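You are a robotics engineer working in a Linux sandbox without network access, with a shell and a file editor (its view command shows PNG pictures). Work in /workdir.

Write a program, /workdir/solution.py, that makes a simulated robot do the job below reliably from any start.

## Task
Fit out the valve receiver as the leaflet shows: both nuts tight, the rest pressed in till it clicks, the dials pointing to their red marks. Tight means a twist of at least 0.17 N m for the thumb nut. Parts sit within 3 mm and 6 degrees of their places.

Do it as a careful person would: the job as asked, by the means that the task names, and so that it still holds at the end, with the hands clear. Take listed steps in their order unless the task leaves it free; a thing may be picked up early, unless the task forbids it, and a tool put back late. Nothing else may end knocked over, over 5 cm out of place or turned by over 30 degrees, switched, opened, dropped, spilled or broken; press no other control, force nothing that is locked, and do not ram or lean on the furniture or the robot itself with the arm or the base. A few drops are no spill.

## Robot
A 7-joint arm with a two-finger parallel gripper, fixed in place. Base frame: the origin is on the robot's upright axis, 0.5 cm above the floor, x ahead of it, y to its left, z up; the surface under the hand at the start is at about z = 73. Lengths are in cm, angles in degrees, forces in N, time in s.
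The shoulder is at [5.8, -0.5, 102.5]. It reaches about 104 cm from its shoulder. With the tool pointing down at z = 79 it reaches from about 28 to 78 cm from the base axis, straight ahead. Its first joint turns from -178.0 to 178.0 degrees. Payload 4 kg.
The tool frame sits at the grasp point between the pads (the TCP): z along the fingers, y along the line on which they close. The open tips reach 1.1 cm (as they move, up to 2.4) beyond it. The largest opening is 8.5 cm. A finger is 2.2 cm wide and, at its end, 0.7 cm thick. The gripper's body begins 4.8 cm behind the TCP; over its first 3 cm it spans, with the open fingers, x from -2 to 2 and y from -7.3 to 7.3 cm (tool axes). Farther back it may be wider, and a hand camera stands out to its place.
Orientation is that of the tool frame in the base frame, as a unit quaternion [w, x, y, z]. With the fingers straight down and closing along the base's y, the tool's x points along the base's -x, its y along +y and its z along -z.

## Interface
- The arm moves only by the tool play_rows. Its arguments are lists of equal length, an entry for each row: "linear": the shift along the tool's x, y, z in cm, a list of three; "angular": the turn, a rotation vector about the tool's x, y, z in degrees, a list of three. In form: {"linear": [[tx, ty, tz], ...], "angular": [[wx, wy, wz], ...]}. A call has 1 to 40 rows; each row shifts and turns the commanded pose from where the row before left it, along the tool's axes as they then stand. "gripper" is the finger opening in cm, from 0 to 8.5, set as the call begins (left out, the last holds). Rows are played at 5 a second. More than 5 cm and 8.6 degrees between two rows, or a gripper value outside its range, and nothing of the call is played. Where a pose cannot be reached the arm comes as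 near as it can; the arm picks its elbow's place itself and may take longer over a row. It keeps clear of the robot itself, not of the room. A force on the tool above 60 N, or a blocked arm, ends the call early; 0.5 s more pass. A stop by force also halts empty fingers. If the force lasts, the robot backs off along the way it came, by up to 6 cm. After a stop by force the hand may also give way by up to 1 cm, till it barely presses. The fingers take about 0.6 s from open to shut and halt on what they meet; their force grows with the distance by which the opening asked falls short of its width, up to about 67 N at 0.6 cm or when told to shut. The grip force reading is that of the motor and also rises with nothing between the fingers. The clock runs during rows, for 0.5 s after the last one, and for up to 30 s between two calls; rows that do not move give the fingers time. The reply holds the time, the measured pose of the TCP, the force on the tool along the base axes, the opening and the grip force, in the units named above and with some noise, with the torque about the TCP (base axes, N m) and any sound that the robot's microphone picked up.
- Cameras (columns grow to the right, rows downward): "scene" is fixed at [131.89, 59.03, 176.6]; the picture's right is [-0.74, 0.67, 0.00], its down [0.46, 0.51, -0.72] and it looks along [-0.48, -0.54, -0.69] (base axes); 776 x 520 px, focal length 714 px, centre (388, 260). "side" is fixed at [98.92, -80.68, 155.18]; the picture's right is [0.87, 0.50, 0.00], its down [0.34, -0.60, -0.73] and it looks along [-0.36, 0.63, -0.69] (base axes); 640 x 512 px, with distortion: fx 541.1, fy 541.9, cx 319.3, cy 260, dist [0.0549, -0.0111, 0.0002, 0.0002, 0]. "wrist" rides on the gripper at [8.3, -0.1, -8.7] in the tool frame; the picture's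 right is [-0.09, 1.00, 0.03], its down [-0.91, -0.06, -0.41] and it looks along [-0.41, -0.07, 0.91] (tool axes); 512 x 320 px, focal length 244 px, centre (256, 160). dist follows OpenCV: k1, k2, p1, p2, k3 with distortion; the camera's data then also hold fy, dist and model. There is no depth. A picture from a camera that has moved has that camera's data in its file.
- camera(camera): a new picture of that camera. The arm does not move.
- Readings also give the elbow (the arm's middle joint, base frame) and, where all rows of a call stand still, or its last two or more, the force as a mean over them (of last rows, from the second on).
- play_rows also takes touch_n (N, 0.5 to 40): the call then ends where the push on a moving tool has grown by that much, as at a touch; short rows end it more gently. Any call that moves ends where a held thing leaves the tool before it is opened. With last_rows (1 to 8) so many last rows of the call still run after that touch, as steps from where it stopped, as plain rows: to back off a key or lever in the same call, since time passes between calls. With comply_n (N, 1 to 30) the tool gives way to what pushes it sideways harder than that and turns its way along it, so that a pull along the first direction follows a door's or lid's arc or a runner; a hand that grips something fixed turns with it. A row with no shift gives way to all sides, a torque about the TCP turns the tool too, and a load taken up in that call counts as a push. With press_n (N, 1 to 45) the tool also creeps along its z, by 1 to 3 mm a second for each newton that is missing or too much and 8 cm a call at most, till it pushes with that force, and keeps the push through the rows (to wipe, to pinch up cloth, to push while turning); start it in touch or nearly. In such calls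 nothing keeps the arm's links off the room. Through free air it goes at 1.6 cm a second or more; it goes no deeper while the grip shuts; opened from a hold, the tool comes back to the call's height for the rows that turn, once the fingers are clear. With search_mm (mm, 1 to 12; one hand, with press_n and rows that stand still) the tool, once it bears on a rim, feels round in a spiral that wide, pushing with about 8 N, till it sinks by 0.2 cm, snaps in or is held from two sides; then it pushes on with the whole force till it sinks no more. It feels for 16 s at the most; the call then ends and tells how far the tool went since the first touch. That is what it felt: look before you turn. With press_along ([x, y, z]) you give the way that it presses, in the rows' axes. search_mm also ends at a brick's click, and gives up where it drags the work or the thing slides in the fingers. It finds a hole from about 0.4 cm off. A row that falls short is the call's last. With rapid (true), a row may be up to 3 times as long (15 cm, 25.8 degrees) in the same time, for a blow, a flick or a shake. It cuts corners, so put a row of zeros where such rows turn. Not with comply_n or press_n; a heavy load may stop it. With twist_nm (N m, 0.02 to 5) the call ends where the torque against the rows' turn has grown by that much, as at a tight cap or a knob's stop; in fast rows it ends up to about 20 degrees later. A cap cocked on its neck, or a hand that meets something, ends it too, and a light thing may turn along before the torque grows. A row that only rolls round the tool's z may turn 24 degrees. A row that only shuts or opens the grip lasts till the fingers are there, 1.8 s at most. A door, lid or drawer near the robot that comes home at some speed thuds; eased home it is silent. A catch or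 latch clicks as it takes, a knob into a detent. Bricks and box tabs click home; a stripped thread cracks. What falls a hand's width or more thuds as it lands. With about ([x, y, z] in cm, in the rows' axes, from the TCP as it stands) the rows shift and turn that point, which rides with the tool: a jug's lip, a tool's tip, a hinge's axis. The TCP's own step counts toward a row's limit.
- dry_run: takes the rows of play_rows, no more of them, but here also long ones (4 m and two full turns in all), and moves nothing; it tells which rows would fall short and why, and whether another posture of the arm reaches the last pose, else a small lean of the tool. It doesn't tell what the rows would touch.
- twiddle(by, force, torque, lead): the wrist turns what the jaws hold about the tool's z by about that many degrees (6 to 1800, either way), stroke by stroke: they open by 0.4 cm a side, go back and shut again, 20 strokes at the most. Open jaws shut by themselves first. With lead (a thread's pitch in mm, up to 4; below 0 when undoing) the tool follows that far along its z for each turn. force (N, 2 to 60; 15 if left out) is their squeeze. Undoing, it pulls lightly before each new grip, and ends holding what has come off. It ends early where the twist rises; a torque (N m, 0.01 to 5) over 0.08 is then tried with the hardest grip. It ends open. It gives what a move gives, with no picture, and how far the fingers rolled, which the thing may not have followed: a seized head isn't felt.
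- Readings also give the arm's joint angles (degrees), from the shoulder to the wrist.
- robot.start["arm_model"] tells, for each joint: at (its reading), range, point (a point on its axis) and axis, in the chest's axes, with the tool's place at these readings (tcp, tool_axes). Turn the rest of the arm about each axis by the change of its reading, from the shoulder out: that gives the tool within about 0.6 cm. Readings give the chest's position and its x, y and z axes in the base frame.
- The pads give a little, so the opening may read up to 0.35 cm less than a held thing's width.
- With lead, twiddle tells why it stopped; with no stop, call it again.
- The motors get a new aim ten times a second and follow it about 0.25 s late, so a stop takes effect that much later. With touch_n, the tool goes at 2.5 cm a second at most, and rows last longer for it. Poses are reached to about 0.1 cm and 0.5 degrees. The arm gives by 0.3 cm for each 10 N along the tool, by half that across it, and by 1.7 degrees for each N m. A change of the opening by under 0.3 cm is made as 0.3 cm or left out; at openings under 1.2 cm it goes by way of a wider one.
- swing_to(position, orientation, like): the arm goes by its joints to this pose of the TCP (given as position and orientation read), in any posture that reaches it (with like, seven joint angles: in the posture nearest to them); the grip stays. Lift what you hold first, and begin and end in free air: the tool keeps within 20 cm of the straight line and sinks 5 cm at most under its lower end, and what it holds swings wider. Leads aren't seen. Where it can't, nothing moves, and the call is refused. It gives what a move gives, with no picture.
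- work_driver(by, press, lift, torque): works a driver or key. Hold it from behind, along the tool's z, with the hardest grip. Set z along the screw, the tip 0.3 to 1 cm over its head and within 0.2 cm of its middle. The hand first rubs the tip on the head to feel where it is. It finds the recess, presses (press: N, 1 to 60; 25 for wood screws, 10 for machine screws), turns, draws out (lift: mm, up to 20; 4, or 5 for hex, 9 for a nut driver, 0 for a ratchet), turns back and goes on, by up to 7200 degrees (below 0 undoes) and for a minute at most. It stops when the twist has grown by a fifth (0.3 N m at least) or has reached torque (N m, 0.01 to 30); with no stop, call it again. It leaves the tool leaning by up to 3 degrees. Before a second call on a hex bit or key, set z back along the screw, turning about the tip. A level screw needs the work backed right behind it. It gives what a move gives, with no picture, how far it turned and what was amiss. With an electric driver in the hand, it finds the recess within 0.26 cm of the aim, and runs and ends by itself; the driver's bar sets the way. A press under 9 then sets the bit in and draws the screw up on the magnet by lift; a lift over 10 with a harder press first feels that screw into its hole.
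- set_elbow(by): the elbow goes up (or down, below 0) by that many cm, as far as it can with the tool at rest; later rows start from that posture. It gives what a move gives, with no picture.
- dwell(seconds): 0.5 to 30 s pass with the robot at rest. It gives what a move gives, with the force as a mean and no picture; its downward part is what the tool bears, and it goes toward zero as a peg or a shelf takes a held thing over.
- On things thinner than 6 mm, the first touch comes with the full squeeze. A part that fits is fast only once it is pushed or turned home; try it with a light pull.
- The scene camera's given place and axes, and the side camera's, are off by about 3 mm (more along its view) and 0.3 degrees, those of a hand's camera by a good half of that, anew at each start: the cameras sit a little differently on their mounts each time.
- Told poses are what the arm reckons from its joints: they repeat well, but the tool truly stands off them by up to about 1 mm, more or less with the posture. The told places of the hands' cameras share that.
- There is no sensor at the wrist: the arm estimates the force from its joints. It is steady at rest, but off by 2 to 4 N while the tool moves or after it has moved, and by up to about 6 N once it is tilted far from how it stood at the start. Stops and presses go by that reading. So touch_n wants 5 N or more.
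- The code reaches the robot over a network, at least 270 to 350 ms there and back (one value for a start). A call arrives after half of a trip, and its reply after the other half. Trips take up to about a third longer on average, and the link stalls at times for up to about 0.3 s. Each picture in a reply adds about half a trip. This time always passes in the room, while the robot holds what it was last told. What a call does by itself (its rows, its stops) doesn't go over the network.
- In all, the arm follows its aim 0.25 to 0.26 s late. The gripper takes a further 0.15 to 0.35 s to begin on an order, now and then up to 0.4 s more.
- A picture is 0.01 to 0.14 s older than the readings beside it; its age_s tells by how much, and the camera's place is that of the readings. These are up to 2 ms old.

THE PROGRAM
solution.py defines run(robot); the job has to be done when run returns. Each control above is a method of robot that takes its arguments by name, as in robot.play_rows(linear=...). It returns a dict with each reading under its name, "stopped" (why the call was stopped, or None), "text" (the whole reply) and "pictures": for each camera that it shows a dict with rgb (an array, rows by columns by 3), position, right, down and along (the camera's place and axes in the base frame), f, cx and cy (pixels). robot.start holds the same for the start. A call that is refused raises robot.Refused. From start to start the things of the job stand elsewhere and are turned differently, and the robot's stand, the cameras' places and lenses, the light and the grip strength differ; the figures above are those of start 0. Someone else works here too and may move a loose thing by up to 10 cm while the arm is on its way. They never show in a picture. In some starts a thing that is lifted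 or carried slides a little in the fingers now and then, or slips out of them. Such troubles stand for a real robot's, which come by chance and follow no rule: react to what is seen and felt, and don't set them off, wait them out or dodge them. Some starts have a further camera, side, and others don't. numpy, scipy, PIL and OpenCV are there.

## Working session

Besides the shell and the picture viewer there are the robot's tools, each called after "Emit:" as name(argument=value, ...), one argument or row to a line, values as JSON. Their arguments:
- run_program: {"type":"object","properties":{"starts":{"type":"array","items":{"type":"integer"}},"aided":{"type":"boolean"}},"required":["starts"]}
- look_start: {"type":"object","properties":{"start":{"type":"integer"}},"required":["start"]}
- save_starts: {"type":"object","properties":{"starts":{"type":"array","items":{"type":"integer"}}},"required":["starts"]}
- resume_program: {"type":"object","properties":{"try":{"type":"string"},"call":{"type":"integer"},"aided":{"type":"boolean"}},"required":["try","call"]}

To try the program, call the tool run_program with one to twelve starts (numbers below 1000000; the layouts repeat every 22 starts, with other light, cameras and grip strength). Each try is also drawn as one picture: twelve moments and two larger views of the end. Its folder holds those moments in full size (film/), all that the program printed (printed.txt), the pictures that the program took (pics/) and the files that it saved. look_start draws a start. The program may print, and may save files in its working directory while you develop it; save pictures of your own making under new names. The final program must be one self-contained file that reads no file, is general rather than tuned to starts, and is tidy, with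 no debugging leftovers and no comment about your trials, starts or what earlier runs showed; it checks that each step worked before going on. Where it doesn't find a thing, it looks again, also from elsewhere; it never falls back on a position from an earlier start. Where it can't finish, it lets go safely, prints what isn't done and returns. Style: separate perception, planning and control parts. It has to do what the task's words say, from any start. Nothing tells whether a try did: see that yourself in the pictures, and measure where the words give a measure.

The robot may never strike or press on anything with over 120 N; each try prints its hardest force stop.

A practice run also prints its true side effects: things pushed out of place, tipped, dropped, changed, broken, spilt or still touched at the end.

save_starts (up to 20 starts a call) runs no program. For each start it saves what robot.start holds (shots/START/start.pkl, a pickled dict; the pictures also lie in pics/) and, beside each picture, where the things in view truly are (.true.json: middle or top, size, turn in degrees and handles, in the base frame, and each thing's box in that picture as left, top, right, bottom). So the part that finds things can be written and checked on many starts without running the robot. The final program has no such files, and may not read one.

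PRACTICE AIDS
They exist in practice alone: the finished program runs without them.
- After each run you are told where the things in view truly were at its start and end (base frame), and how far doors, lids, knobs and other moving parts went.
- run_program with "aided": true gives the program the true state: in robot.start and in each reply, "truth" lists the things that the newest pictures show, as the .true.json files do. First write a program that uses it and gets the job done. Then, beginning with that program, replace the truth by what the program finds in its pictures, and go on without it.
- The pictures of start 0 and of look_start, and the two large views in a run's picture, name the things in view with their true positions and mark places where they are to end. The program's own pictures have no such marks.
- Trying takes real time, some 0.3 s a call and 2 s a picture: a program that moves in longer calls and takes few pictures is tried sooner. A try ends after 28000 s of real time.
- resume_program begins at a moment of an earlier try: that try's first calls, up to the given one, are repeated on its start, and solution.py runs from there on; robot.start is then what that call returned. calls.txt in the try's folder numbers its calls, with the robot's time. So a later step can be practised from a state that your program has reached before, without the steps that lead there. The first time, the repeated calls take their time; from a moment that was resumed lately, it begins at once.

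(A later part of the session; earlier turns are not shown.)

```bash
cd /workdir && cat src/40_perception.py
```

```text
# ======================================================================================
# Perception: the things on the bench
# ======================================================================================

NOMINAL_TABLE = 73.0
GONE, FOUND, CLEAR = 0.15, 0.35, 0.6


@dataclass(eq=False)
class Part:
    kind: Kind
    shape: Shape
    seat: tuple
    pose: Pose = None
    quality: float = 0.0
    last_seen: np.ndarray = None
    seated: bool = False
    home: bool = False
    done: bool = False
    effort: int = 0
    misses: int = 0
    presses: int = 0
    trouble: Exception | str = "it is not fast in its place"
    tried: list = field(default_factory=list)    # tool poses at which it has been handled without getting it seated

    @property
    def middle(self):
        return self.pose(self.shape.middle)

    @property
    def depth(self):
        return self.kind.depth * self.shape.scale

    def settle(self, home):
        """Notes whether a press has brought it home; a nut or a dial is then still to be turned."""
        self.seated = self.home = home
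        self.done = home and self.kind not in (NUT, DIAL)


def level_grid(centre, half, step):
    ticks = [np.arange(-h, h + step / 2, step) for h in np.broadcast_to(half, 2)]
    x, y = np.meshgrid(*ticks, indexing="ij")
    return np.dstack([x, y, 0 * x]) + centre


def vote_map(views, material, grid, known=(), within=None):
    """The vote for a material, from -1 to 1, at each point of a grid. Near views count most, known bodies not at all."""
    total, count = 0.0, 0.0
    for view in views:
        cells = view.cells(view.project(grid))
        weight = view.uncovered(known, within)[cells] * unit(view.camera.t - grid)[..., 2] ** 4
        total = total + view.vote(material)[cells] / 100 * weight
        count = count + weight
    return (total - 0.02) / (count + 0.02)


def peaks(values, grid, radius):
    """The strengths and grid points of blobs of about this radius."""
    cells = radius / norm((grid[0, 1] - grid[0, 0])[:2])
    blobs = cv2.GaussianBlur(values, (0, 0), 0.5 * cells) - 0.8 * cv2.GaussianBlur(values, (0, 0), 1.5 * cells)
    tops = (blobs >= cv2.dilate(blobs, np.ones((2 * int(cells) + 1,) * 2))) & (blobs > 0.04)
    return list(zip(blobs[tops], grid[tops]))


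def strongest(finds, apart, count):
    """The points of the strongest finds, no two closer on the table than apart."""
    points = []
    for _, point in sorted(finds, key=lambda find: -find[0]):
        if len(points) < count and all(norm((point - other)[:2]) > apart for other in points):
            points.append(point)
    return points


def spun(shape, middle, rest=np.eye(3), step=15):
    """Poses of a shape with its middle at a point, turned all the way round."""
    return [Pose(R @ rest, middle) @ Pose(t=-shape.middle) for R in turn(np.outer(np.arange(0, 360, step), Z))]


def spot_board(views):
    """The board's rough pose (either way round) from its colour, or None."""
    grid = level_grid((20, 0, NOMINAL_TABLE + 1.3), 95, 1.0)
    teal = (vote_map(views, "teal", grid) > 0).astype(np.uint8)
    teal = cv2.morphologyEx(teal, cv2.MORPH_OPEN, np.ones((3, 3)))
    groups = cv2.connectedComponents(cv2.dilate(teal, np.ones((35, 35))))[1] * teal
    if teal.sum() < 250:
        return None
    points = grid[groups == 1 + np.argmax(np.bincount(groups.ravel())[1:])]
    (x, y), (width, depth), angle = cv2.minAreaRect(points[:, :2].astype(np.float32))
    return Pose(turn(Z * (angle + 90 * (width < depth))), (x, y, grid[0, 0, 2]))


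def quality(shape, pose, views, screens=()):
    """How well the views bear out a shape at a pose: about 1 for a clear find, about 0 for nothing."""
    total = weight = 0.0
    for view in views:
        tracing = Tracing(shape, pose, view, screens)
        if len(tracing.points) > 5:
            colours = rough_scores(shape, pose.R[None], pose(shape.middle)[None], [view])[0, 0]
            total += tracing.share * (1.2 * tracing.evidence(pose) + 0.3 * colours + 0.4 * tracing.contrast(pose))
            weight += tracing.share
    return total / max(weight + 0.1, 1.0)


@dataclass
class Hold:
    """How a part sits in the hand: its pose and the pinch's middle in the tool frame."""
    pose: Pose
    contact: np.ndarray
    width: float
    cost: float
    expected: Pose = None
    doubt: float = 3.0    # by how many degrees the part may be tipped from where it is expected


def squeezed(part, hold):
    """The pose in the hand into which the closing pads bring a part; None if they get no firm hold of it."""
    closing, scale = hold.pose.R[1], part.shape.scale
    gaps = [norm(hold.pose(pinch.point * scale) - hold.contact) for pinch in part.kind.pinches]
    lines = [(pinch, side * axis) for pinch, gap in zip(part.kind.pinches, gaps) if gap == min(gaps)
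             for axis in pinch.axes or [unit(closing * [1, 1, 0])] for side in (1, -1)]
    pinch, axis = max(lines, key=lambda line: line[1] @ closing)
    if angle_between(axis, closing) > 25 or np.isinf(pinch.cost):
        return None
    pose = hold.pose.turned(turn_onto(hold.pose.R @ axis, Y), hold.contact)
    return pose.shifted(-Y * pose(pinch.point * scale)[1])


def refit_hold(part, hold, view):
    """Measures how a part sits in the hand; returns the quality of the fit and whether the part has slid."""
    def fitted(start, slide, tip):
        along = unit(start.axis * [1, 0, 1] + Z * 1e-6)
        frame = Pose(np.c_[np.cross(Y, along), Y, along], hold.contact)
        doubt = [slide, 0.05, slide, min(tip, 1.5), tip, 0.01 if part.kind.is_round else min(tip, 1.5), 0.015]
        fit = fit_edges(part.shape, start, views, doubt, frame=frame)
        eye = views[0].camera.t
        as_seen = Pose(fit.pose.R, eye + (fit.pose.t - eye) / fit.growth)
        tipped = angle_between(fit.pose.axis, hold.expected.axis) / hold.doubt
        shifted = norm(fit.pose(hold.expected.inverse(hold.contact)) - hold.contact)
        return quality(part.shape, as_seen, views) - min(0.016 * tipped, 0.2) - 0.1 * shifted, fit.pose

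    views = [view.from_tool()]
    mark, hold.pose = fitted(hold.expected, 0.06, hold.doubt)
    across_sight = unit(np.cross(Y, hold.contact - views[0].camera.t))
    others = [fitted(hold.expected.shifted(across_sight * slide), 0.08, 3) for slide in (-0.7, -0.35, 0.35, 0.7)]
    if mark < CLEAR:
        others += [fitted(hold.expected.turned(turn(Y * tip), hold.contact), 0.08, 5) for tip in (-36, -24, -12, 12, 24, 36)]
    if max(mark, *(other_mark for other_mark, _ in others)) < FOUND:
        others += [fitted(fit_roughly(part.shape, [hold.pose], views, [0.5, 0.05, 0.5], [spread, 25, spread])[1], 0.3, 8)
                   for spread in (2, 15)]
    other_mark, other = max(others, key=first)
    slid = other_mark > max(mark + 0.2, FOUND)
    change = hold.pose @ hold.expected.inverse; far = other @ hold.expected.inverse  #dbg
    log('hold q %.2f' % mark, change(hold.contact) - hold.contact, turn_vector(change.R), 'other %.2f' % other_mark, far(hold.contact) - hold.contact, turn_vector(far.R), 'SLID' * bool(slid))  #dbg
    if slid:
        mark, hold.pose, hold.expected, hold.doubt = other_mark, other, other, Hold.doubt
    x, _, z = hold.pose(np.array([pinch.point for pinch in part.kind.pinches]) * part.shape.scale).T
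    if np.maximum(np.abs(x) - 1.1, z - tip_reach(hold.width)).min() > 0.3:    # it is at the very edge of the pads
        hold.cost = np.inf
        log('at pad edge')  #dbg
    part.pose = view.tool @ hold.pose
    return mark, slid


def follow(shape, pose, views, near, tilt, screens):
    """Fits a large thing that may have been pushed or rocked a little, with the most care near a point."""
    def fitted(start, reaches):
        return fit_edges(shape, start, views, [0.2, 0.2, 0.1, tilt, tilt, 0.5], reaches, screens, Pose(t=near))

    fit = fitted(pose, (6, 5, 4, 3, 2, 1.5))
    if fit.support < 0.36:
        starts = [pose.shifted(level(angle) * 0.6) for angle in range(0, 360, 60)]
        starts += [pose.turned(turn(Z * angle), near) for angle in (-12, -8, -4, 4, 8, 12)]
        starts += [pose.turned(turn(unit(np.cross(Z, near - pose.t)) * angle), pose(Z * shape.bounds[0]))
                   for angle in (-3, -1.5, 1.5, 3) if tilt > 0.1]
        other = max((fitted(start, (12, 9, 6, 4, 3, 2, 1.5)) for start in starts), key=lambda fit: fit.support)
        if other.support > fit.support + 0.03:
            return other
    return fit


class Bench:
    """Where everything on the table is."""

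    def __init__(self):
        self.scale, self.table = 1.0, NOMINAL_TABLE
        self.board = self.cabinet = self.leaflet = None
        self.board_shape = self.holder_shape = self.cabinet_shape = self.table_outline = None
        self.leaflet_shape = Shape(leaflet_solids(), spacing=1.2)
        self.cloth = np.empty((0, 3))
        self.parts = []
        self.headroom = 28    # how high over the table there may be things that are not yet known

    def place(self, frame, seat):
        return frame @ Pose(turn(Z * seat[3]), np.array(seat[:3]) * self.scale)

    def holders(self, kind):
        """The poses in which a kind of part can stand in the holders on the board."""
        return [self.place(self.board, (*seat, 0)) for kinds, seat in HOLDERS if kind in kinds]

    def holder_at(self, kind, pose):
        """The holder in which a part with this pose stands, or None."""
        return next((holder for holder in self.holders(kind) if norm(pose.t - holder.t) < 0.5 and pose.axis[2] > 0.98), None)

    def base(self, point):
        return self.cabinet if self.over_cabinet(point) else self.board

    def ground(self, points):
        """The height of the table or the board under each point."""
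        on_board = (np.abs(self.board.inverse(points))[..., :2] < self.board_shape.bounds[1, :2]).all(-1)
        return np.where(on_board, self.board.t[2], self.table)

    def safe_ground(self, points):
        return np.full(points.shape[:-1], self.table + self.headroom) if self.headroom else self.ground(points)

    def on_table(self, points):
        sides = ConvexHull(self.table_outline[:, :2]).equations
        return (points[..., :2] @ sides[:, :2].T + sides[:, 2] < 0).all(-1)

    def nearest_edge(self, point):
        """The way in from the table's edge that is nearest to a point, and how far in the point lies."""
        x, y, offset = max(ConvexHull(self.table_outline[:, :2]).equations, key=lambda side: side @ [*point[:2], 1])
        return -np.array([x, y, 0]), -(x * point[0] + y * point[1] + offset)

    def over_cabinet(self, points, margin=0.0):
        return (np.abs(self.cabinet.inverse(points))[..., :2] < self.cabinet_shape.bounds[1, :2] + margin).all(-1)

    def screens(self, but=None, near=None):
        """The bodies that may hide something (near a point) from a camera."""
        return [(self.cabinet_shape, self.cabinet), (self.leaflet_shape, self.leaflet)] + [
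            (part.shape, part.pose) for part in self.parts if part.pose and part is not but
            and (near is None or 1.0 < norm(part.middle - near) < part.shape.radius + 6)]

    @property
    def lost(self):
        return [part for part in self.parts if not part.pose]

    @property
    def loose(self):
        return [part for part in self.parts if part.pose and not part.seated]

    def neighbours(self, part, gap):
        """The loose parts near a part, the nearest first."""
        gaps = {other: norm(other.middle - part.middle) - other.shape.radius for other in self.loose if other is not part}
        return sorted((other for other in gaps if gaps[other] < gap), key=gaps.get)

    def without(self, parts):
        bench = copy(self)
        bench.parts = [part for part in self.parts if part not in parts]
        return bench

    def obstacles(self, but=None):
        """Points on all that the arm has to keep clear of."""
        bodies = [(self.holder_shape, self.board)] + self.screens(but)
        cloth = [self.cloth + shift for shift in product((-0.4, 0.4), (-0.4, 0.4), [1])]
        return np.vstack([pose(shape.cloud) for shape, pose in bodies if pose] + cloth)

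    def find_board(self, views):
        """Finds the board, and with it the table's height and the size of the whole kit."""
        rough = spot_board(views)
        if rough is None:
            return False
        best = None
        for scale, half_turn in product((0.93, 0.97, 1.01), (0, 180)):
            shape = Shape(board_solids(), scale, 0.9)
            pose = rough @ Pose(turn(Z * half_turn))
            for reaches in ((20, 14, 10, 7), (5, 3, 2, 1.5)):
                fit = fit_edges(shape, pose, views, [3, 3, 1, 0.01, 0.01, 3, 0.03], reaches)
                pose, scale = fit.pose, scale * fit.growth
                shape = Shape(board_solids(), scale, 0.9)
            if best is None or fit.support > best[0]:
                best = fit.support, pose, scale
        support, self.board, scale = best
        self.set_scale(scale)
        return support > 0.25

    def set_scale(self, scale):
        self.scale, self.table = scale, self.board.t[2] - 0.8 * scale
        self.board_shape = Shape(board_solids(), self.scale, 0.5)
        self.holder_shape = Shape(board_solids()[1:], self.scale)
        self.cabinet_shape = Shape(cabinet_solids(), self.scale, 0.5)
        shapes = {kind: Shape(kind.solids, self.scale) for step in STEPS for kind, _ in step}
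        self.parts = [Part(kind, shapes[kind], seat) for step in STEPS for kind, seat in step]

    def find_leaflet(self, views):
        """The leaflet stands along the board's edge."""
        beside = self.board @ Pose(t=(0, 13, self.table - self.board.t[2]))
        _, moved = fit_roughly(self.leaflet_shape, [beside], views, [3, 3, 0], [0, 0, 6])
        fits = [fit_edges(self.leaflet_shape, pose, views, [2, 2, 0.01, 0.01, 0.01, 3], (6, 4, 3, 2), frame=pose)
                for pose in (beside, moved)]
        self.leaflet = max(fits, key=lambda fit: fit.support).pose

    def find_cloth(self, views):
        """Points that fill the space where all views show purple cloth."""
        plan = self.board(level_grid((0, 0, 0), (80, 40), 1.5)).reshape(-1, 3)
        plan = plan[vote_map(views, "purple", plan) > -0.2]
        points = np.vstack([plan + Z * height for height in np.arange(0, 12, 1.5)])
        self.cloth = points[vote_map(views, "purple", points) > 0.3] if len(plan) > 20 else points[:0]

    def find_cabinet(self, views):
        """Finds the black panel with the white sockets."""
        def fitted(pose):
            return fit_edges(shape, pose, seen, [1, 1, 1, 3, 3, 5], (6, 4, 3, 2, 1.5))

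        shape = self.cabinet_shape
        grid = level_grid((*self.board.t[:2], self.board.t[2] + 5.4 * self.scale), 55, 1.5)
        black = vote_map(views, "black", grid, [(self.leaflet_shape, self.leaflet)], self.table_outline)
        for point in strongest(peaks(black, grid, 10), 8, 4) + [grid.mean((0, 1))]:
            seen = self.views_of(point, views, [])
< truncated lines 311-317 >
...st.pose, seen, fitted_parts))  #dbg
            if quality(shape, best.pose, seen, fitted_parts) > 0.85 - 0.015 * len(fitted_parts):
                self.move_cabinet(best.pose)
                return True
        return False

    def views_of(self, point, views, screens, count=3):
        """The nearest views that show a point well."""
        around = point + 1.2 * np.array([X, Y, -X, -Y])
        clear = [view for view in views if view.shows(around).all() and not any(
            shape.hides(pose.inverse(point[None] + Z), pose.inverse(view.camera.t))[0] for shape, pose in screens)]
        return sorted(clear, key=lambda view: norm(view.camera.t - point))[:count]

    def floor(self, points):
        return np.where(self.over_cabinet(points), self.cabinet.t[2], self.ground(points))

    def oddness(self, part, pose):
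        """A penalty for a pose in which the part would float, sink into the bench or stand on edge."""
        points = pose(part.shape.vertices)
        on_cabinet = self.over_cabinet(points).all() or points[:, 2].min() > self.cabinet.t[2] - 2
        clearance = (points[:, 2] - (self.floor if on_cabinet else self.ground)(points)).min()
        ups = [R[2] for R in turn(np.array([0 * Z, *part.kind.rests]))]
        if part.kind.period == 180:
            lean = min(angle_between(np.abs(pose.R[2]), np.abs(up)) for up in ups)
        else:
            lean = min(abs(angle_between(pose.axis, Z) - angle_between(up, Z)) for up in ups)
        propped = max(0.6, 0.05 * part.shape.radius ** 2)
        return max(0.8 * (-0.3 - clearance), 0.3 * (clearance - propped), 0) + min((lean / 80) ** 2, 0.15)

    def resting(self, part, cue):
        """The ways in which a part may rest on level ground with one material's middle over the origin."""
        points, labels, names = part.shape.patches
        key = points[labels == names.index(cue)].mean(0)
        return [Pose(rest, -rest @ key - Z * ((part.shape.vertices - key) @ rest[2]).min())
                for rest in turn(np.array([0 * Z, *part.kind.rests]))], key

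    def fitted(self, part, pose, views, screens=(), reaches=(3, 2, 1.5), tilt=5):
        """The (quality, pose) of a part after its edges are fitted."""
        pose = fit_edges(part.shape, pose, views, [0.3] * 3 + [tilt, tilt, 5], reaches, screens,
                         Pose(t=pose(part.shape.middle))).pose
        return quality(part.shape, pose, views, screens) - self.oddness(part, pose), pose

    def sharpen(self, part, pose, views, screens):
        """The best (quality, pose) among a pose, tipped versions of it and those that look much the same.

        A pose in which the part stands or lies flat is taken if it is nearly as good.
        """
        def best_of(poses, tilt=5):
            return max((self.fitted(part, pose, views, screens, (4, 3, 2, 1.5, 1.2), tilt) for pose in poses), key=first)

        body = part.shape.solids[0].bounds.mean(0)
        _, pose = best_of([pose] + [pose.turned(turn(level(a) * 14), pose(body)) for a in (0, 120, 240)])
        twins = [pose @ Pose().turned(turn(vector), body) for vector in part.kind.twins]
        if len(twins) > 3:
            twins.sort(key=lambda twin: -quality(part.shape, twin, views))
        mark, pose = best_of([pose] + twins[:3])
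        up = max((pose.R @ axis for axis in ([Z, Y, -Y] if part.kind.period == 180 else [Z])), key=lambda axis: axis[2])
        if angle_between(up, Z) < 25:
            flat_mark, flat = best_of([pose.turned(turn_onto(up, Z), pose(body))], 0.01)
            if flat_mark > mark - 0.05:
                return max(mark, flat_mark), flat
        return mark, pose

    def tumbled(self, part, middle, views, screens):
        """The best (quality, pose) of a part near a point, however it is turned."""
        seeds = [Pose(R, middle) @ Pose(t=-part.shape.middle) for R in Rotation.random(1200, 0).as_matrix()]
        poses = [fit_roughly(part.shape, group, views, [0.15 * part.shape.radius] * 3, [12] * 3)[1]
                 for group in np.array_split(seeds, 60)]
        finds = sorted((self.fitted(part, pose, views, screens) for pose in poses), key=first)
        return max((self.sharpen(part, pose, views, screens) for _, pose in finds[-4:]), key=first)

    def candidates(self, part, views, cue, point):
        """The (quality, pose, views) of a part for each way in which it may rest at a point."""
        seen = self.views_of(point, views, self.screens(part, point))
        for rest in self.resting(part, cue)[0] if seen else []:
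            seeds = [Pose(R, (*point[:2], self.floor(point))) @ rest for R in turn(np.outer(range(0, 360, 10), Z))]
            score, pose = fit_roughly(part.shape, seeds, seen, np.array([0.2, 0.2, 0.1]) * part.shape.radius,
                                      [7, 7, 15], give_up=0.05)
            if score > 0.2:
                yield *self.fitted(part, pose, seen), seen

    def askew(self, part, views, grid):
        """The (quality, pose, views) of a part that may lean on something, at the likeliest places."""
        for point in self.places(part, part.kind.cues[0], views, grid, 2):
            screens = self.screens(part, point)
            if len(seen := self.views_of(point, views, screens)) > 1:
                yield *self.tumbled(part, point, seen, screens), seen

    def standing(self, part, sockets, views, centre, radius):
        """The (quality, pose, views) of a part that stands in one of these holders or seats, for those near a point."""
        for pose in sockets:
            middle = pose(part.shape.middle)
            if norm((middle - centre)[:2]) < radius and (seen := self.views_of(middle, views, self.screens(part, middle))):
                yield *self.fitted(part, pose, seen), seen

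    def is_free(self, part, pose):
        """Whether a part could be at a pose without being inside something else."""
        points = pose(part.shape.skin(0.5)[0])
        points = points[points[:, 2] > points[:, 2].min() + 0.4]
        return not any(shape.holds(placed.inverse(points), margin).mean() > 0.3 for shape, placed, margin in [
            (self.holder_shape, self.board, 0.15), *[(*body, 0.3) for body in self.screens(part)]])

    def places(self, part, cue, views, grid, count):
        """Where over a grid of points, on the table or on the cabinet, one of the part's materials shows."""
        x, y, _ = np.moveaxis(self.leaflet.inverse(grid), -1, 0)
        on_cabinet = grid[0, 0, 2] > self.table + 3
        open_table = (self.over_cabinet(grid) == on_cabinet) & ((np.abs(x) > 21) | (y < 0.5)) & (
            cv2.blur(vote_map(views, "purple", grid + Z), (5, 5)) < -0.2)
        rests, key = self.resting(part, cue)
        known = self.screens()[int(on_cabinet):] + [(self.holder_shape, self.board)] * (cue in ("amber", "brass", "yellow"))
        finds = []
        for height in {round(rest(key)[2] + 0.5 + extra) for rest, extra in [(rests[0], 1), *product(rests, [0])]}:
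            votes = np.maximum(vote_map(views, cue, grid + Z * height, known, self.table_outline), -0.2) + 0.2
            finds += peaks(votes * open_table, grid + Z * height, min(0.55 * part.shape.radius, 2.2))
        return strongest(finds, 1.5, count)

    def find_parts(self, parts, views, centre, half, on_cabinet=False, fallen=None):
        """Looks for these parts round a point, the large ones first and the clearest finds first."""
        height = self.cabinet.t[2] - 0.4 if on_cabinet else self.table + 0.4
        grid = Pose(self.board.R, (*centre[:2], height))(level_grid((0, 0, 0), half, 0.5))
        for part in parts:
            part.pose, part.quality = None, 0.0
        tried = {}
        leaning = next((list(self.askew(part, views, grid)) for part in parts if part.kind is fallen), [])
        for size, needed in ((3.5, CLEAR), (2.5, CLEAR), (0, CLEAR), (2.5, FOUND), (0, FOUND)):
            wanted = [part for part in parts if part.pose is None and part.shape.radius > size * self.scale]
            finds = []
            for kind, part in {part.kind: part for part in wanted}.items():
                sockets = [self.seat(part)] if on_cabinet and kind is fallen else self.holders(kind)
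                finds += [(kind, *find) for find in self.standing(part, sockets, views, centre, norm(np.ones(2) * half))]
                finds += [(kind, *find) for find in leaning if kind is fallen]
                for cue in kind.cues:
                    for point in self.places(part, cue, views, grid, 4 if needed == CLEAR else 12):
                        if (kind, cue, *point) not in tried:
                            tried[kind, cue, *point] = list(self.candidates(part, views, cue, point))
                        finds += [(kind, *find) for find in tried[kind, cue, *point]]
            for kind, mark, pose, seen in sorted(finds, key=lambda find: -find[1]):
                part = next((part for part in wanted if part.kind is kind and part.pose is None), None)
                if part and mark > needed - 0.15 and self.is_free(part, pose):
                    mark, pose = self.sharpen(part, pose, seen, self.screens(part, pose(part.shape.middle)))
                    if mark > needed:
                        part.pose, part.quality = pose, mark

    def find_table(self, views):
        """The outline of the wood round the board."""
        grid = Pose(self.board.R, (*self.board.t[:2], self.table))(level_grid((0, 0, 0), (70, 45), 1.0))
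        wood = sum(np.pad(view.table / 50 - 1, 1)[view.cells(view.project(grid))] * view.shows(grid) for view in views)
        beside_board = (np.abs(self.board.inverse(grid))[..., :2] < self.board_shape.bounds[1, :2] + 5).all(-1)
        areas = cv2.connectedComponents(cv2.morphologyEx(((wood > 0) | beside_board).astype(np.uint8),
                                                         cv2.MORPH_OPEN, np.ones((3, 3))))[1]
        inside = grid[areas == areas[70, 45]]
        self.table_outline = inside[ConvexHull(inside[:, :2]).vertices]

    def find_fixtures(self, views):
        """Finds all but the parts."""
        if not self.find_board(views):
            return False
        self.find_table(views)
        self.find_leaflet(views)
        self.find_cloth(views)
        if not self.find_cabinet(views):
            return False
        self.headroom = 14
        return True

    def recheck(self, parts, views):
        """Measures anew those of some parts that the views show; one that is no longer there counts as lost."""
        for part in parts:
            screens = self.screens(part, part.middle)
            if len(seen := self.views_of(part.middle, views, screens)) > 1:
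                part.last_seen = part.middle
                part.quality, pose = self.sharpen(part, part.pose, seen, screens)
                log('neighbour', part.kind.name, '%.2f' % part.quality)  #dbg
                part.pose = pose if part.quality > GONE else None

    def refit(self, part, views):
        """Finds a part anew in close views of the place where it was, and its neighbours with it."""
        part.last_seen = middle = part.middle
        self.recheck(self.neighbours(part, 6), views)
        mark, pose = self.sharpen(part, part.pose, views, self.screens(part, middle))
        self.find_parts([part], views, middle, 4 if mark > CLEAR else 14, self.over_cabinet(middle))
        log('refit %.2f search %.2f' % (mark, part.quality))  #dbg
        if mark > max(part.quality, FOUND):
            part.pose, part.quality = pose, mark
        if part.quality < 0.9:
            mark, pose = self.tumbled(part, part.middle if part.pose else middle, views, self.screens(part, middle))
            log('tumbled %.2f' % mark)  #dbg
            if mark > max(part.quality + 0.03, FOUND) and self.is_free(part, pose):
                part.pose, part.quality = pose, mark
        self.find_parts([other for other in self.lost if other is not part], views, middle, 12)
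        if part.pose and (holder := self.holder_at(part.kind, part.pose)):
            part.pose = part.pose.shifted(Z * (holder.t - part.pose.t))
        if part.pose and part.kind in VALVES:
            if socket := self.socket_of(part):
                part.pose = Pose(turn_onto(socket.axis, part.pose.axis) @ socket.R, part.pose.t)
            else:
                part.pose = fit_roll(part.shape, part.pose, views)

    def socket_of(self, part):
        """The holder or seat in which a part stands, if any."""
        return self.seat(part) if self.is_in_seat(part) else self.holder_at(part.kind, part.pose)

    def hides_turn(self, part):
        """Whether it cannot be seen how a part is turned: so it is with a valve that stands on its pins."""
        return part.kind in VALVES and part.pose.axis[2] > 0.7 and not self.socket_of(part)

    def confirm(self, part, view):
        """Corrects a part's pose by a last view from the hand over it; False if it is no longer there."""
        screens = self.screens(part, part.middle)
        part.pose = fit_edges(part.shape, part.pose, [view], [0.1, 0.1, 0.02, 0.3, 0.3, 0.5, 0.015],
                              screens=screens, frame=Pose(t=part.middle)).pose
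        return quality(part.shape, part.pose, [view], screens) > GONE

    def refit_board(self, views, near):
        fit = follow(self.board_shape, self.board, views, near, 0.001, self.screens())
        log('board', (fit.pose @ self.board.inverse)(near) - near, 'support %.2f' % fit.support)  #dbg
        if fit.support > 0.2:
            self.board, self.table = fit.pose, fit.pose.t[2] - 0.8 * self.scale

    def refit_cabinet(self, views, near):
        """Measures the cabinet anew, with the most care near a point; False if the views show that it is not there."""
        screens = [(part.shape, part.pose) for part in self.parts if part.pose and self.over_cabinet(part.middle, 3)]
        share = max(Tracing(self.cabinet_shape, self.cabinet, view, screens).share for view in views)
        if share < (0.05 if self.over_cabinet(near) else 0.25):
            return True
        fit = follow(self.cabinet_shape, self.cabinet, views, near, 0.2, screens)
        change = fit.pose @ self.cabinet.inverse  #dbg
        log('cabinet', change(near) - near, turn_vector(change.R), 'support %.2f share %.2f' % (fit.support, share))  #dbg
        if fit.support > 0.15:
            self.move_cabinet(fit.pose)
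        return fit.support > 0.15 or share < 0.2

    def seat(self, part):
        return self.place(self.cabinet, part.seat)

    def misfit(self, part):
        """A part's pose relative to its seat."""
        return self.seat(part).inverse @ part.pose

    def is_in_seat(self, part):
        misfit = self.misfit(part)
        return norm(misfit.t[:2]) < 0.3 and abs(misfit.t[2]) < 0.75 * part.depth and angle_between(misfit.axis, Z) < 10

    def move_cabinet(self, pose):
        self.cabinet = pose
        for part in self.parts:
            if part.seated:
                part.pose = self.place(pose, part.seat)
```

```bash
cd /workdir && cat src/55_transfers.py
```

```text
# ======================================================================================
# Planning: how to hold a part so that it can be both taken and put in its place
# ======================================================================================

# By how much the fingers may open beyond a part's width, with the room wanted round them and the cost.
CLEARANCES = [(0.45, 0.0, 1.5), (0.9, 0.15, 0.5), (1.8, 0.35, 0.0)]
# How far the finger tips reach past the middle of a pinch, and how far to its side the pads stand.
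PAD_PLACES = np.array([(1.3, 0), (0.9, 0), *product((0.6, 0.35, 0.1), (0, -0.4, 0.4, -0.75, 0.75)), (-0.15, 0)])
POOR_GRIP = 0.6    # the cost of a grip above which the pads get little of a part
RELAY_COST = 1.0
RIM_COST = 3.5     # of pressing a coil that is held by its rim, about which it can swing
HOVER = 3.0
EYE = np.array([[8.3, 0, -8.7]])    # about where the wrist camera sits on the hand


def fits_in_hand(points, shifts, width):
    """For each shift of some points in the tool frame, whether they can come in from ahead without meeting the hand."""
    low, high = hand_blocks(width).swapaxes(0, 1)
    sideways = np.abs(points[:, 1:2])
    point, block = np.nonzero((sideways > low[:, 1] + 0.1) & (sideways < high[:, 1] + 0.5) & (points[:, 2:] < high[:, 2] + 0.5))
    x, _, z = np.moveaxis(points[point] + shifts[:, None], -1, 0)
    return ~((x > low[block, 0]) & (x < high[block, 0]) & (z < high[block, 2])).any(1)


class Grips:
    """Ways to hold a part: tool poses in its frame, and the pinches' middles in the tool frame."""

    def __init__(self, tools, contacts, widths, waisted, costs, period):
        self.tools, self.contacts, self.widths, self.costs = tools, contacts, widths, costs
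        self.waisted = waisted    # whether the part is wider elsewhere than between the pads
        self.twins = [Pose(turn(Z * angle)) for angle in range(0, 360, period or 15)]

    @classmethod
    def along(cls, part, lines, down, leans, period, breadth=1.05):
        """Grips that close along lines (pinch, axis, cost) on all within a breadth of them, the tool leaning about each."""
        columns, skin = [], part.shape.skin(0.4)[0]
        depths, sides = PAD_PLACES.T
        for pinch, axis, cost in lines:
            point = pinch.point * part.shape.scale
            offsets = part.shape.cloud - point
            along = offsets @ axis
            near = along[dot(offsets, offsets) - along ** 2 < breadth ** 2]
            width, middle = round(np.ptp(near) + 0.05, 1), (near.min() + near.max()) / 2
            if width > 8.0:
                continue
            wider = offsets[np.abs(along - middle) > width / 2 + 0.04][::3]
            contacts = np.c_[sides, 0 * sides, tip_reach(width) - depths]
            costs = cost + 0.7 * (1.3 - depths) ** 2 + 4 * np.maximum(0.35 - depths, 0) ** 2 + 0.5 * np.abs(sides)
            for ahead in turn(np.outer(leans, axis)) @ unit(down - axis * (axis @ down)):
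                R = np.c_[np.cross(axis, ahead), axis, ahead]
                x, _, z = (wider @ R).T[..., None]
                good = ~((np.abs(x + sides) < 1.1) & (z < depths) & (z > depths - 3.75)).any(0)
                good &= bool(pinch.axes) | (depths + 0.55 * abs(ahead[2]) > 0.3)
                good[good] = fits_in_hand((skin - point - axis * middle) @ R, contacts[good], width)
                columns.append([np.asarray(column)[good] for column in (
                    [R] * len(good), point + axis * middle - contacts @ R.T, contacts, [width] * len(good),
                    [len(wider) > 0] * len(good), costs)])
        R, t, *others = map(np.concatenate, zip(*columns))
        return cls(Poses(R, t), *others, period)

    @classmethod
    def firm(cls, part, roll):
        """The grips in which a part stays as it is. Those in which it hides its foot from the camera cost more."""
        fan = [level(roll + angle) for angle in range(0, part.kind.period or 15, 15)]
        lines = [(pinch, axis, pinch.cost)
                 for pinch in part.kind.pinches if np.isfinite(pinch.cost) for axis in pinch.axes or fan]
        leans = [0] + [side * a for a in (12, 24, 33, 40, 46, 55, 65, 78, 90, 105, 120, 140, 180) for side in (1, -1)]
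        grips = cls.along(part, lines, -Z, leans, part.kind.period)
        eyes = grips.tools(EYE)[:, 0]
        if part.kind in VALVES:
            grips.costs += 0.6 * np.clip((55 - angle_between(eyes, Z)) / 20, 0, 1)
        if part.kind is HORN:
            grips.costs += 1.5 * part.shape.hides(np.tile(-1.2 * X, (len(eyes), 1)), eyes) * (eyes[:, 2] > 4)
        return grips

    @classmethod
    def makeshift(cls, part, loose):
        """Grips from any side, for getting a part out of an awkward place; it may turn in them, most in loose ones."""
        lines, tilts = [], range(-35, 36, 7) if loose else range(-28, 29, 14)
        for pinch, angle, tilt in product(part.kind.pinches, range(0, 360, 15), tilts):
            axis = unit(level(angle) + Z * np.tan(np.radians(tilt))) @ part.pose.R
            skew = np.arccos(min(np.abs(np.array(pinch.axes) @ axis).max() if pinch.axes else norm(axis[:2]), 1))
            if skew < 0.3 or part.kind is not HORN:
                lines.append((pinch, axis, 1 + 1.5 * skew + min(pinch.cost, 1.5)))
        up, leans = part.pose.R[2], (0, -14, 14, -28, 28, -42, 42, -52, 52, -62, 62)
        lines += [(replace(pinch, point=pinch.point + 0.4 * up), axis, cost + 2) for pinch, axis, cost in lines if loose]
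        return cls.along(part, lines, -up, leans, 360, 1.7 if loose else 1.05)

    @classmethod
    def atop(cls, part):
        """The ways of setting the tips of the shut fingers on a part's top."""
        spins, leans = np.array(list(product(range(0, 360, 15), range(-48, 49, 12)))).T
        R, nothing = turn(np.outer(spins, Z)) @ turn(np.outer(180 + leans, Y)), np.zeros(len(leans))
        contacts = np.outer(-np.sign(leans), X) + Z * tip_reach(0)
        return cls(Poses(R, Z * part.shape.bounds[1] - dot(R, contacts[:, None])), contacts, nothing, nothing > 0, nothing, 360)

    @classmethod
    def present(cls, part, hold):
        """The one grip in which a part is being held."""
        return cls(Poses.of([hold.pose.inverse]), hold.contact[None], np.array([round(hold.width, 1)]),
                   np.ptp(hold.pose(part.shape.vertices), axis=0)[1:2] > hold.width + 0.4, np.zeros(1), part.kind.period)


def backed(tool, distance):
    return tool.shifted(-distance * tool.axis)


def way_out(tool):
    """The way up that slides the pads along themselves."""
    return unit(Z - tool.R[:, 1] * tool.R[2, 1])


def roll_of(part, hold):
    """The heading, in a part's own frame, of the line across it that is to be level while it lies."""
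    if hold:
        return heading(hold.pose.R[1])
    return heading(np.cross(part.pose.R[2], Z)) if abs(part.pose.axis[2]) < 0.9 else 0


@dataclass
class Stance:
    """Where the hand takes or leaves a part, and how far it may open there."""
    cost: float
    part: Pose = None
    hold: Hold = None
    wrist_way: int = 0
    opening: float = 0.0
    back: float = 0.0     # how far the hand has to draw back along its fingers before it can rise
    direct: bool = True

    def __bool__(self):
        return bool(np.isfinite(self.cost))

    @property
    def tool(self):
        return self.part @ self.hold.pose.inverse


class Site:
    """A place of a part, and what each of the wanted grips costs there. Care weighs a leaning tool and a blocked view."""

    def __init__(self, room, part, pose, grips, care, wanted=True):
        self.room, self.pose, self.grips = room, pose, grips
        self.tools = Poses.of([pose @ twin @ grips.tools for twin in grips.twins])
        self.widths = np.tile(grips.widths, len(grips.twins))
        self.around = room.close_up(pose(part.shape.middle))
        self.itself = Relief(lambda grid: 0 * grid[..., 2], pose(part.shape.cloud), pose(part.shape.middle), 9, 0.1)
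        leans, tilts = angle_between(self.tools.axis, -Z), self.tools.R[:, 2, 1]
        possible = np.resize(wanted, len(leans)) & (leans < 92) & (np.abs(tilts) < 0.6)
        self.all_costs = np.where(possible, care * (leans / 45) ** 2 + 6 * tilts ** 2, np.inf)
        sight_lines = pose.t + unit(self.tools(EYE) - pose.t) * np.arange(2.5, 11, 0.7)[:, None]
        self.all_costs += min(care, 1) ** 2 * (self.around.gaps(sight_lines, 0.0) < 0)
        for tool in part.tried:
            self.all_costs += 2 * np.exp(-3 * ((self.tools.R - tool.R) ** 2).sum((1, 2)) - norm(self.tools.t - tool.t) / 2)
        self.ways, (self.openings, self.backs) = np.zeros(len(leans), int), np.zeros((2, len(leans)))
        for more_costs in (self.posture_costs, self.pad_costs, self.body_costs, self.approach_costs):
            chosen = np.flatnonzero(np.isfinite(self.all_costs))
            for width in set(self.widths[chosen]):
                group = chosen[self.widths[chosen] == width]
                for batch in np.array_split(group, len(group) // 500 + 1):
                    self.all_costs[batch] += more_costs(batch, width)
        self.costs = self.all_costs.reshape(len(grips.twins), -1).min(0)

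    def posture_costs(self, batch, _):
        arm, tools = self.room.arm, self.tools[batch]
        low, high, aloft = map(arm.postures, (tools, tools.shifted(Z * HOVER), arm.raised(tools, 12)))
        costs = np.where(np.abs(high - low).max(-1) < 40, np.maximum(strain(low), strain(high)), np.inf)
        costs += 2.5 * (np.isinf(strain(aloft)) | (np.abs(aloft - high).max(-1) > 70))
        self.ways[batch] = costs.argmin(0)
        return np.where(self.room.arm_gaps(low[0]) > 0.5, costs.min(0), np.inf)

    def pad_costs(self, batch, width):
        tools, costs = self.tools[batch], np.full(len(batch), np.inf)
        gaps = self.around.gaps(tools(hand_points(width)[0]), 0.0)
        fitting = np.flatnonzero(gaps > 0.08)
        for extra, margin, cost in CLEARANCES:
            opening = min(round(width + extra, 2), 8.5)
            fitting = fitting[self.around.gaps(tools[fitting](hand_points(opening)[0]), margin) > 0.08]
            costs[fitting], self.openings[batch[fitting]] = cost, opening
        return costs + 2 * np.maximum(0.3 - gaps, 0)

    def body_costs(self, batch, width):
        points = self.tools[batch](hand_points(min(round(width + 0.9, 1), 8.5))[1])
        cramped = self.room.relief.gaps(points, 1.0) < 0.7
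        self.openings[batch[cramped]] = np.minimum(self.openings[batch[cramped]], width + 0.9)
        return np.where(self.room.relief.gaps(points, 0.4) > 0.2, 0.8 * cramped, np.inf)

    def approach_costs(self, batch, width):
        """Where the part overhangs the hand, that has to come in along its fingers."""
        costs, (pads, body) = np.full(len(batch), np.inf), hand_points(min(round(width + 0.9, 1), 8.5))
        for back in (0, 1.5, 3, 5):
            left = np.flatnonzero(np.isinf(costs))
            tools, waisted = backed(self.tools[batch[left]], back), self.grips.waisted[batch[left] % len(self.grips.costs)]
            clear = (self.itself.gaps(tools(body), 0.1) > 0.2) & ~(waisted & (self.itself.gaps(tools(pads), 0.2) < 0))
            if back:
                clear &= (self.around.gaps(tools(pads), 0.0) > 0.08) & (self.room.relief.gaps(tools(body), 0.4) > 0.2)
                self.openings[batch[left]] = np.minimum(self.openings[batch[left]], width + 0.9)
            costs[left[clear]], self.backs[batch[left]] = 0.5 * np.sqrt(back), back
        return costs

    def stance(self, index, cost):
        grips = self.grips
        twin, grip = divmod(index, len(grips.costs))
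        hold = Hold(grips.tools[grip].inverse, grips.contacts[grip], grips.widths[grip], grips.costs[grip])
        return Stance(cost, self.pose @ grips.twins[twin], hold, self.ways[index], self.openings[index], self.backs[index])

    def best(self, other_costs=0.0):
        """The stance for the grip that costs least, together with what it costs elsewhere."""
        costs = self.grips.costs + self.costs + other_costs
        grip = costs.argmin()
        return self.stance(self.all_costs[grip::len(costs)].argmin() * len(costs) + grip, costs[grip])


class Planner:
    """Plans the way of one part to its seat: straight there, or by a place where it is laid down and taken anew."""

    def __init__(self, arm, bench, part, hold=None):
        self.bench, self.part, self.seat = bench, part, bench.seat(part)
        self.room = Room(arm, bench, part)
        self.hold, self.roll = hold, roll_of(part, hold)
        self.firm = Grips.firm(part, self.roll)
        self.lying = turn(part.kind.rests[0]) @ turn(Z * -self.roll * part.kind.is_round)
        self.goal = self.at_seat(self.firm)

    def site(self, pose, grips, care=0.5, wanted=True):
        return Site(self.room, self.part, pose, grips, care, wanted)

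    def at_seat(self, grips):
        site = self.site(self.seat, grips, 4 if self.part.kind is NUT else 1)
        site.costs += RIM_COST * (self.part.kind in COILS) * (grips.widths > 3)
        return site

    def free_spots(self, count):
        """Level places in easy reach with much room round them; for a part that can roll, on the board if possible."""
        bench, shoulder = self.bench, self.room.arm.shoulder
        grid = bench.board(level_grid((0, -6, 0), (42, 18), 1.0)).reshape(-1, 3)
        grid[:, 2] = bench.ground(grid)
        size = self.part.shape.radius + 1
        rings = grid[:, None] + circle(size, 12)
        even = (np.ptp(bench.ground(rings), axis=1) < 0.1) & bench.on_table(grid[:, None] + circle(size + 6, 12)).all(1)
        scores = sum(self.room.relief.gaps(grid[:, None], size + margin) > -height
                     for margin, height in ((0, 0.1), (1.5, 0.1), (3, 1), (5, 2), (8, 4), (12, 8)))
        scores = np.where(even & (self.room.relief.gaps(grid[:, None], size - 0.5) > -0.1), scores, -np.inf)
        scores += 3 * self.part.kind.is_round * (grid[:, 2] > bench.table) - np.abs(norm((grid - shoulder)[:, :2]) - 52) / 5
        return strongest([find for find in zip(scores, grid) if np.isfinite(find[0])], 8, count)

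    def rated(self, poses, onward):
        """Poses, each with the cost of taking the part there and going on, which each firm grip does at its own cost."""
        wanted = self.firm.costs + onward < min(self.firm.costs + onward) + 6
        costs = [self.site(pose, self.firm, wanted=wanted).best(onward).cost for pose in poses]
        return sorted(zip(costs, poses), key=first)

    @cached_property
    def relays(self):
        """Rated poses in which the part may be laid down on its way."""
        poses = self.laid_out(np.eye(3) if self.part.kind in (TRANSFORMER, NUT, DIAL) else self.lying)
        by_holders = [self.site(pose, self.firm).costs + cost + RELAY_COST for cost, pose in self.holders]
        return self.rated(poses, np.min([self.goal.costs, *by_holders], 0))

    @cached_property
    def holders(self):
        """Rated poses in those of the board's holders in which there is room for the part."""
        body = self.part.shape.cloud[self.part.shape.cloud[:, 2] > 0.3]
        return self.rated([pose for pose in self.bench.holders(self.part.kind)
                           if self.room.close_up(pose.t).gaps(pose(body), 0.1) > -0.35], self.goal.costs + 1.5)

    def detours(self):
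        """Worse poses to leave the part in: tipped, so that it drops into a relay's pose, or halfway turned over."""
        tips = turn([0 * Z] + [level(side) * tip for tip in (25, 45) for side in range(0, 360, 45)])
        detours = [(cost + 6 * (1 - R[2, 2]), self.grounded(R @ pose.R, pose(self.part.shape.middle)).shifted(Z * 0.7))
                   for cost, pose in self.relays[:8] for R in tips]
        return detours + [(8, pose.shifted(Z * 0.3)) for pose in self.laid_out(self.lying) if self.part.pose.axis[2] < -0.8]

    def grounded(self, R, spot):
        """The pose with these axes in which the part touches the ground at a spot."""
        pose = Pose(R, spot) @ Pose(t=-self.part.shape.middle)
        return pose.shifted(Z * (self.bench.ground(spot) - pose(self.part.shape.vertices)[:, 2].min()))

    def laid_out(self, rest):
        """Poses at free places in which the part is turned as in this rest, with any heading."""
        return [self.grounded(R @ rest, spot) for spot in self.free_spots(4) for R in turn(np.outer(range(0, 360, 30), Z))]

    def by_relay(self, relays, grips, costs_so_far, to_beat):
        """The best site for laying the part down and the cost of going on from there, if it beats a cost."""
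        best = None
        for onward, pose in sorted(relays, key=first):
            if onward + (grips.costs + costs_so_far).min() / 2 + 0.3 >= to_beat:
                break
            site = self.site(pose, grips, wanted=np.isfinite(costs_so_far))
            cost = onward + site.best(costs_so_far).cost / 2
            if cost < to_beat:
                best, to_beat = site, cost
        return best, to_beat

    def taking(self, aside=False):
        """The stance for taking the part, to its seat or only aside."""
        def better(source, relays):
            relay, cost = self.by_relay(relays, source.grips, source.costs, best.cost - RELAY_COST)
            log('   relay %.1f' % cost, relay and relay.pose.t, relay and relay.pose.R[2], source is firm)  #dbg
            return replace(source.best(relay.costs), cost=cost + RELAY_COST, direct=False) if relay else best

        firm = self.site(self.part.pose, self.firm)
        best = Stance(np.inf) if aside else firm.best(self.goal.costs)
        if best.cost > 4:
            best = better(firm, self.relays + ([] if aside else self.holders))
        if best.cost < 5.5:
            return best
        makeshift = self.site(self.part.pose, Grips.makeshift(self.part, loose=False))
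        if not (firm.best() or makeshift.best()):
            makeshift = self.site(self.part.pose, Grips.makeshift(self.part, loose=True))
        best = better(makeshift, self.relays)
        if not best and (anyhow := firm.best() or makeshift.best()):
            detours = self.detours()
            best = better(firm, detours) or better(makeshift, detours) or replace(anyhow, direct=False)
        return best

    def seating(self, taken):
        """The stance for putting the part into its seat as it is held, unless it had better be taken anew."""
        def best(hold):
            return self.at_seat(Grips.present(self.part, hold)).best(self.hold.cost)

        stance, change = best(self.hold), self.hold.pose @ taken.hold.pose.inverse
        if not taken.direct:
            return stance if stance.cost < 4 else Stance(np.inf)
        as_planned = norm(change(self.hold.contact) - self.hold.contact) < 0.4 and norm(turn_vector(change.R)) < 6
        return best(taken.hold) if as_planned and not stance else stance

    def laying_down(self, anyhow):
        """The stance for laying the held part down: well for taking it again, or just as it hangs."""
        def best(relays, drops, holders=()):
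            for drop in drops:
                raised = [*holders, *((cost, pose.shifted(Z * drop)) for cost, pose in relays)]
                if site := self.by_relay(raised, Grips.present(self.part, self.hold), np.zeros(1), np.inf)[0]:
                    return site.best()
            return Stance(np.inf)

        if anyhow:
            return best([(0, pose) for pose in self.laid_out(self.part.pose.R)], (0, 0.3, 0.8, 2))
        return best(self.relays, (0, 0.3), self.holders if np.isfinite(self.hold.cost) else ()) or best(self.detours(), (0, 0.3))

    def raking(self):
        """How the shut fingers can push the part to a better place: their pose, the wrist way and the shift; or None."""
        def awkwardness(shift):
            end = part.middle + shift
            return (min(self.site(part.pose.shifted(shift), self.firm).best().cost, 8) - norm(shift) / 10
                    + max(norm((end - room.arm.shoulder)[:2]) - 65, 0) / 2
                    + sum(room.relief.gaps(end[None], margin) < -10 for margin in np.arange(4, 11, 0.5)))

        part, room, options = self.part, self.room, []
        body, as_it_lies = part.pose(part.shape.skin(0.3)[0]), awkwardness(0 * Z)
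        scene = Relief(room.ground, np.vstack([room.points, part.pose(part.shape.cloud)]), part.middle, 16, 0.1)
        for way, length in product(map(level, range(0, 360, 20)), (1.5, 3, 6, 9)):
            path = body + way * np.arange(0.5, length + 0.1, 0.5)[:, None, None]
            if room.close_up(part.middle).gaps(path, 0.0).min() > -0.4 and self.bench.on_table(part.middle + way * (length + 6)):
                options.append((awkwardness(way * length), way * length))
        shifts = [shift for cost, shift in sorted(options, key=first) if cost < as_it_lies]
        return next(filter(None, (self.push(body, scene, shift) for shift in shifts)), None)

    def push(self, body, scene, shift):
        """The pose and wrist way from which the shut fingers can give the part a shift, and their own shift; or None."""
        room, middle, way, (pads, rest) = self.room, self.part.middle, unit(shift), hand_points(0)
        R = np.array([turn(level(side) * lean) @ turn(Z * roll) @ turn(Y * 180) for lean in (0, 20, 35, 50, 62, 72)
                      for side in range(0, 360 if lean else 1, 20) for roll in range(0, 360, 30)])
        tips, height = Poses(R, np.zeros((len(R), 3)))(pads), np.ptp(body[:, 2])
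        low = tips[..., 2] - tips[..., 2].min(1, keepdims=True) < height
        noses = (tips * low[..., None]).sum(1) / low.sum(1, keepdims=True)
        behind = np.where(low, (tips - noses[:, None]) @ way, 0).max(1) + ((middle - body) @ way).max() + 0.5
        places = middle - noses - np.outer(behind, way)
        places[:, 2] = body[:, 2].min() - tips[..., 2].min(1)
        lifts = np.maximum(0.25 - scene.gaps(tips + places[:, None], 0.1), 0.25)
        start, halfway, end = (Poses(R, places + np.outer(lifts, Z) + (shift + way / 2) * share) for share in (0, 0.5, 1))
        before, after = room.arm.postures(start), room.arm.postures(end)
        clear = (lifts < 0.6 * height) & (room.arm_gaps(before[0]) > 0.5) & (np.abs(after - before).max(-1) < 60)
        for tools in (start, halfway, end):
            clear &= (room.close_up(middle).gaps(tools(pads), 0.0) > 0.1) & (room.relief.gaps(tools(rest), 0.4) > 0.3)
        costs = np.where(clear, np.maximum(strain(before), strain(after)) + 2 * lifts + R[:, 2, 2], np.inf)
        wrist_way, index = np.unravel_index(costs.argmin(), costs.shape)
        return (start[index], wrist_way, shift + way / 2) if np.isfinite(costs.min()) else None

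    def pushing(self):
        """The stance for pressing on the part in its seat with shut fingers."""
        return replace(self.site(self.seat, Grips.atop(self.part), 2).best(), opening=0)

    def stroke(self):
        """The stance at which the longest easy stroke for turning a seated nut begins, and its angle."""
        site, twins = self.goal, len(self.firm.twins)
        costs = site.all_costs.reshape(twins, -1)
        joints = self.room.arm.postures(site.tools)[site.ways, np.arange(len(site.ways))].reshape(twins, -1, 7)
        smooth = np.abs(joints - np.roll(joints, 1, 0)).max(-1) < 35
        best, worst = (np.inf, 0, 0), costs
        for steps in range(1, 12):
            worst = np.where(np.roll(smooth, steps - 1, 0), np.maximum(worst, np.roll(costs, steps, 0)), np.inf)
            total = worst / 3 + self.firm.costs + 5 * np.abs(self.firm.contacts[:, 0]) + 14 / steps
            best = min(best, (total.min(), total.argmin(), steps))
        cost, index, steps = best
        return site.stance(index, cost), 15 * steps
```

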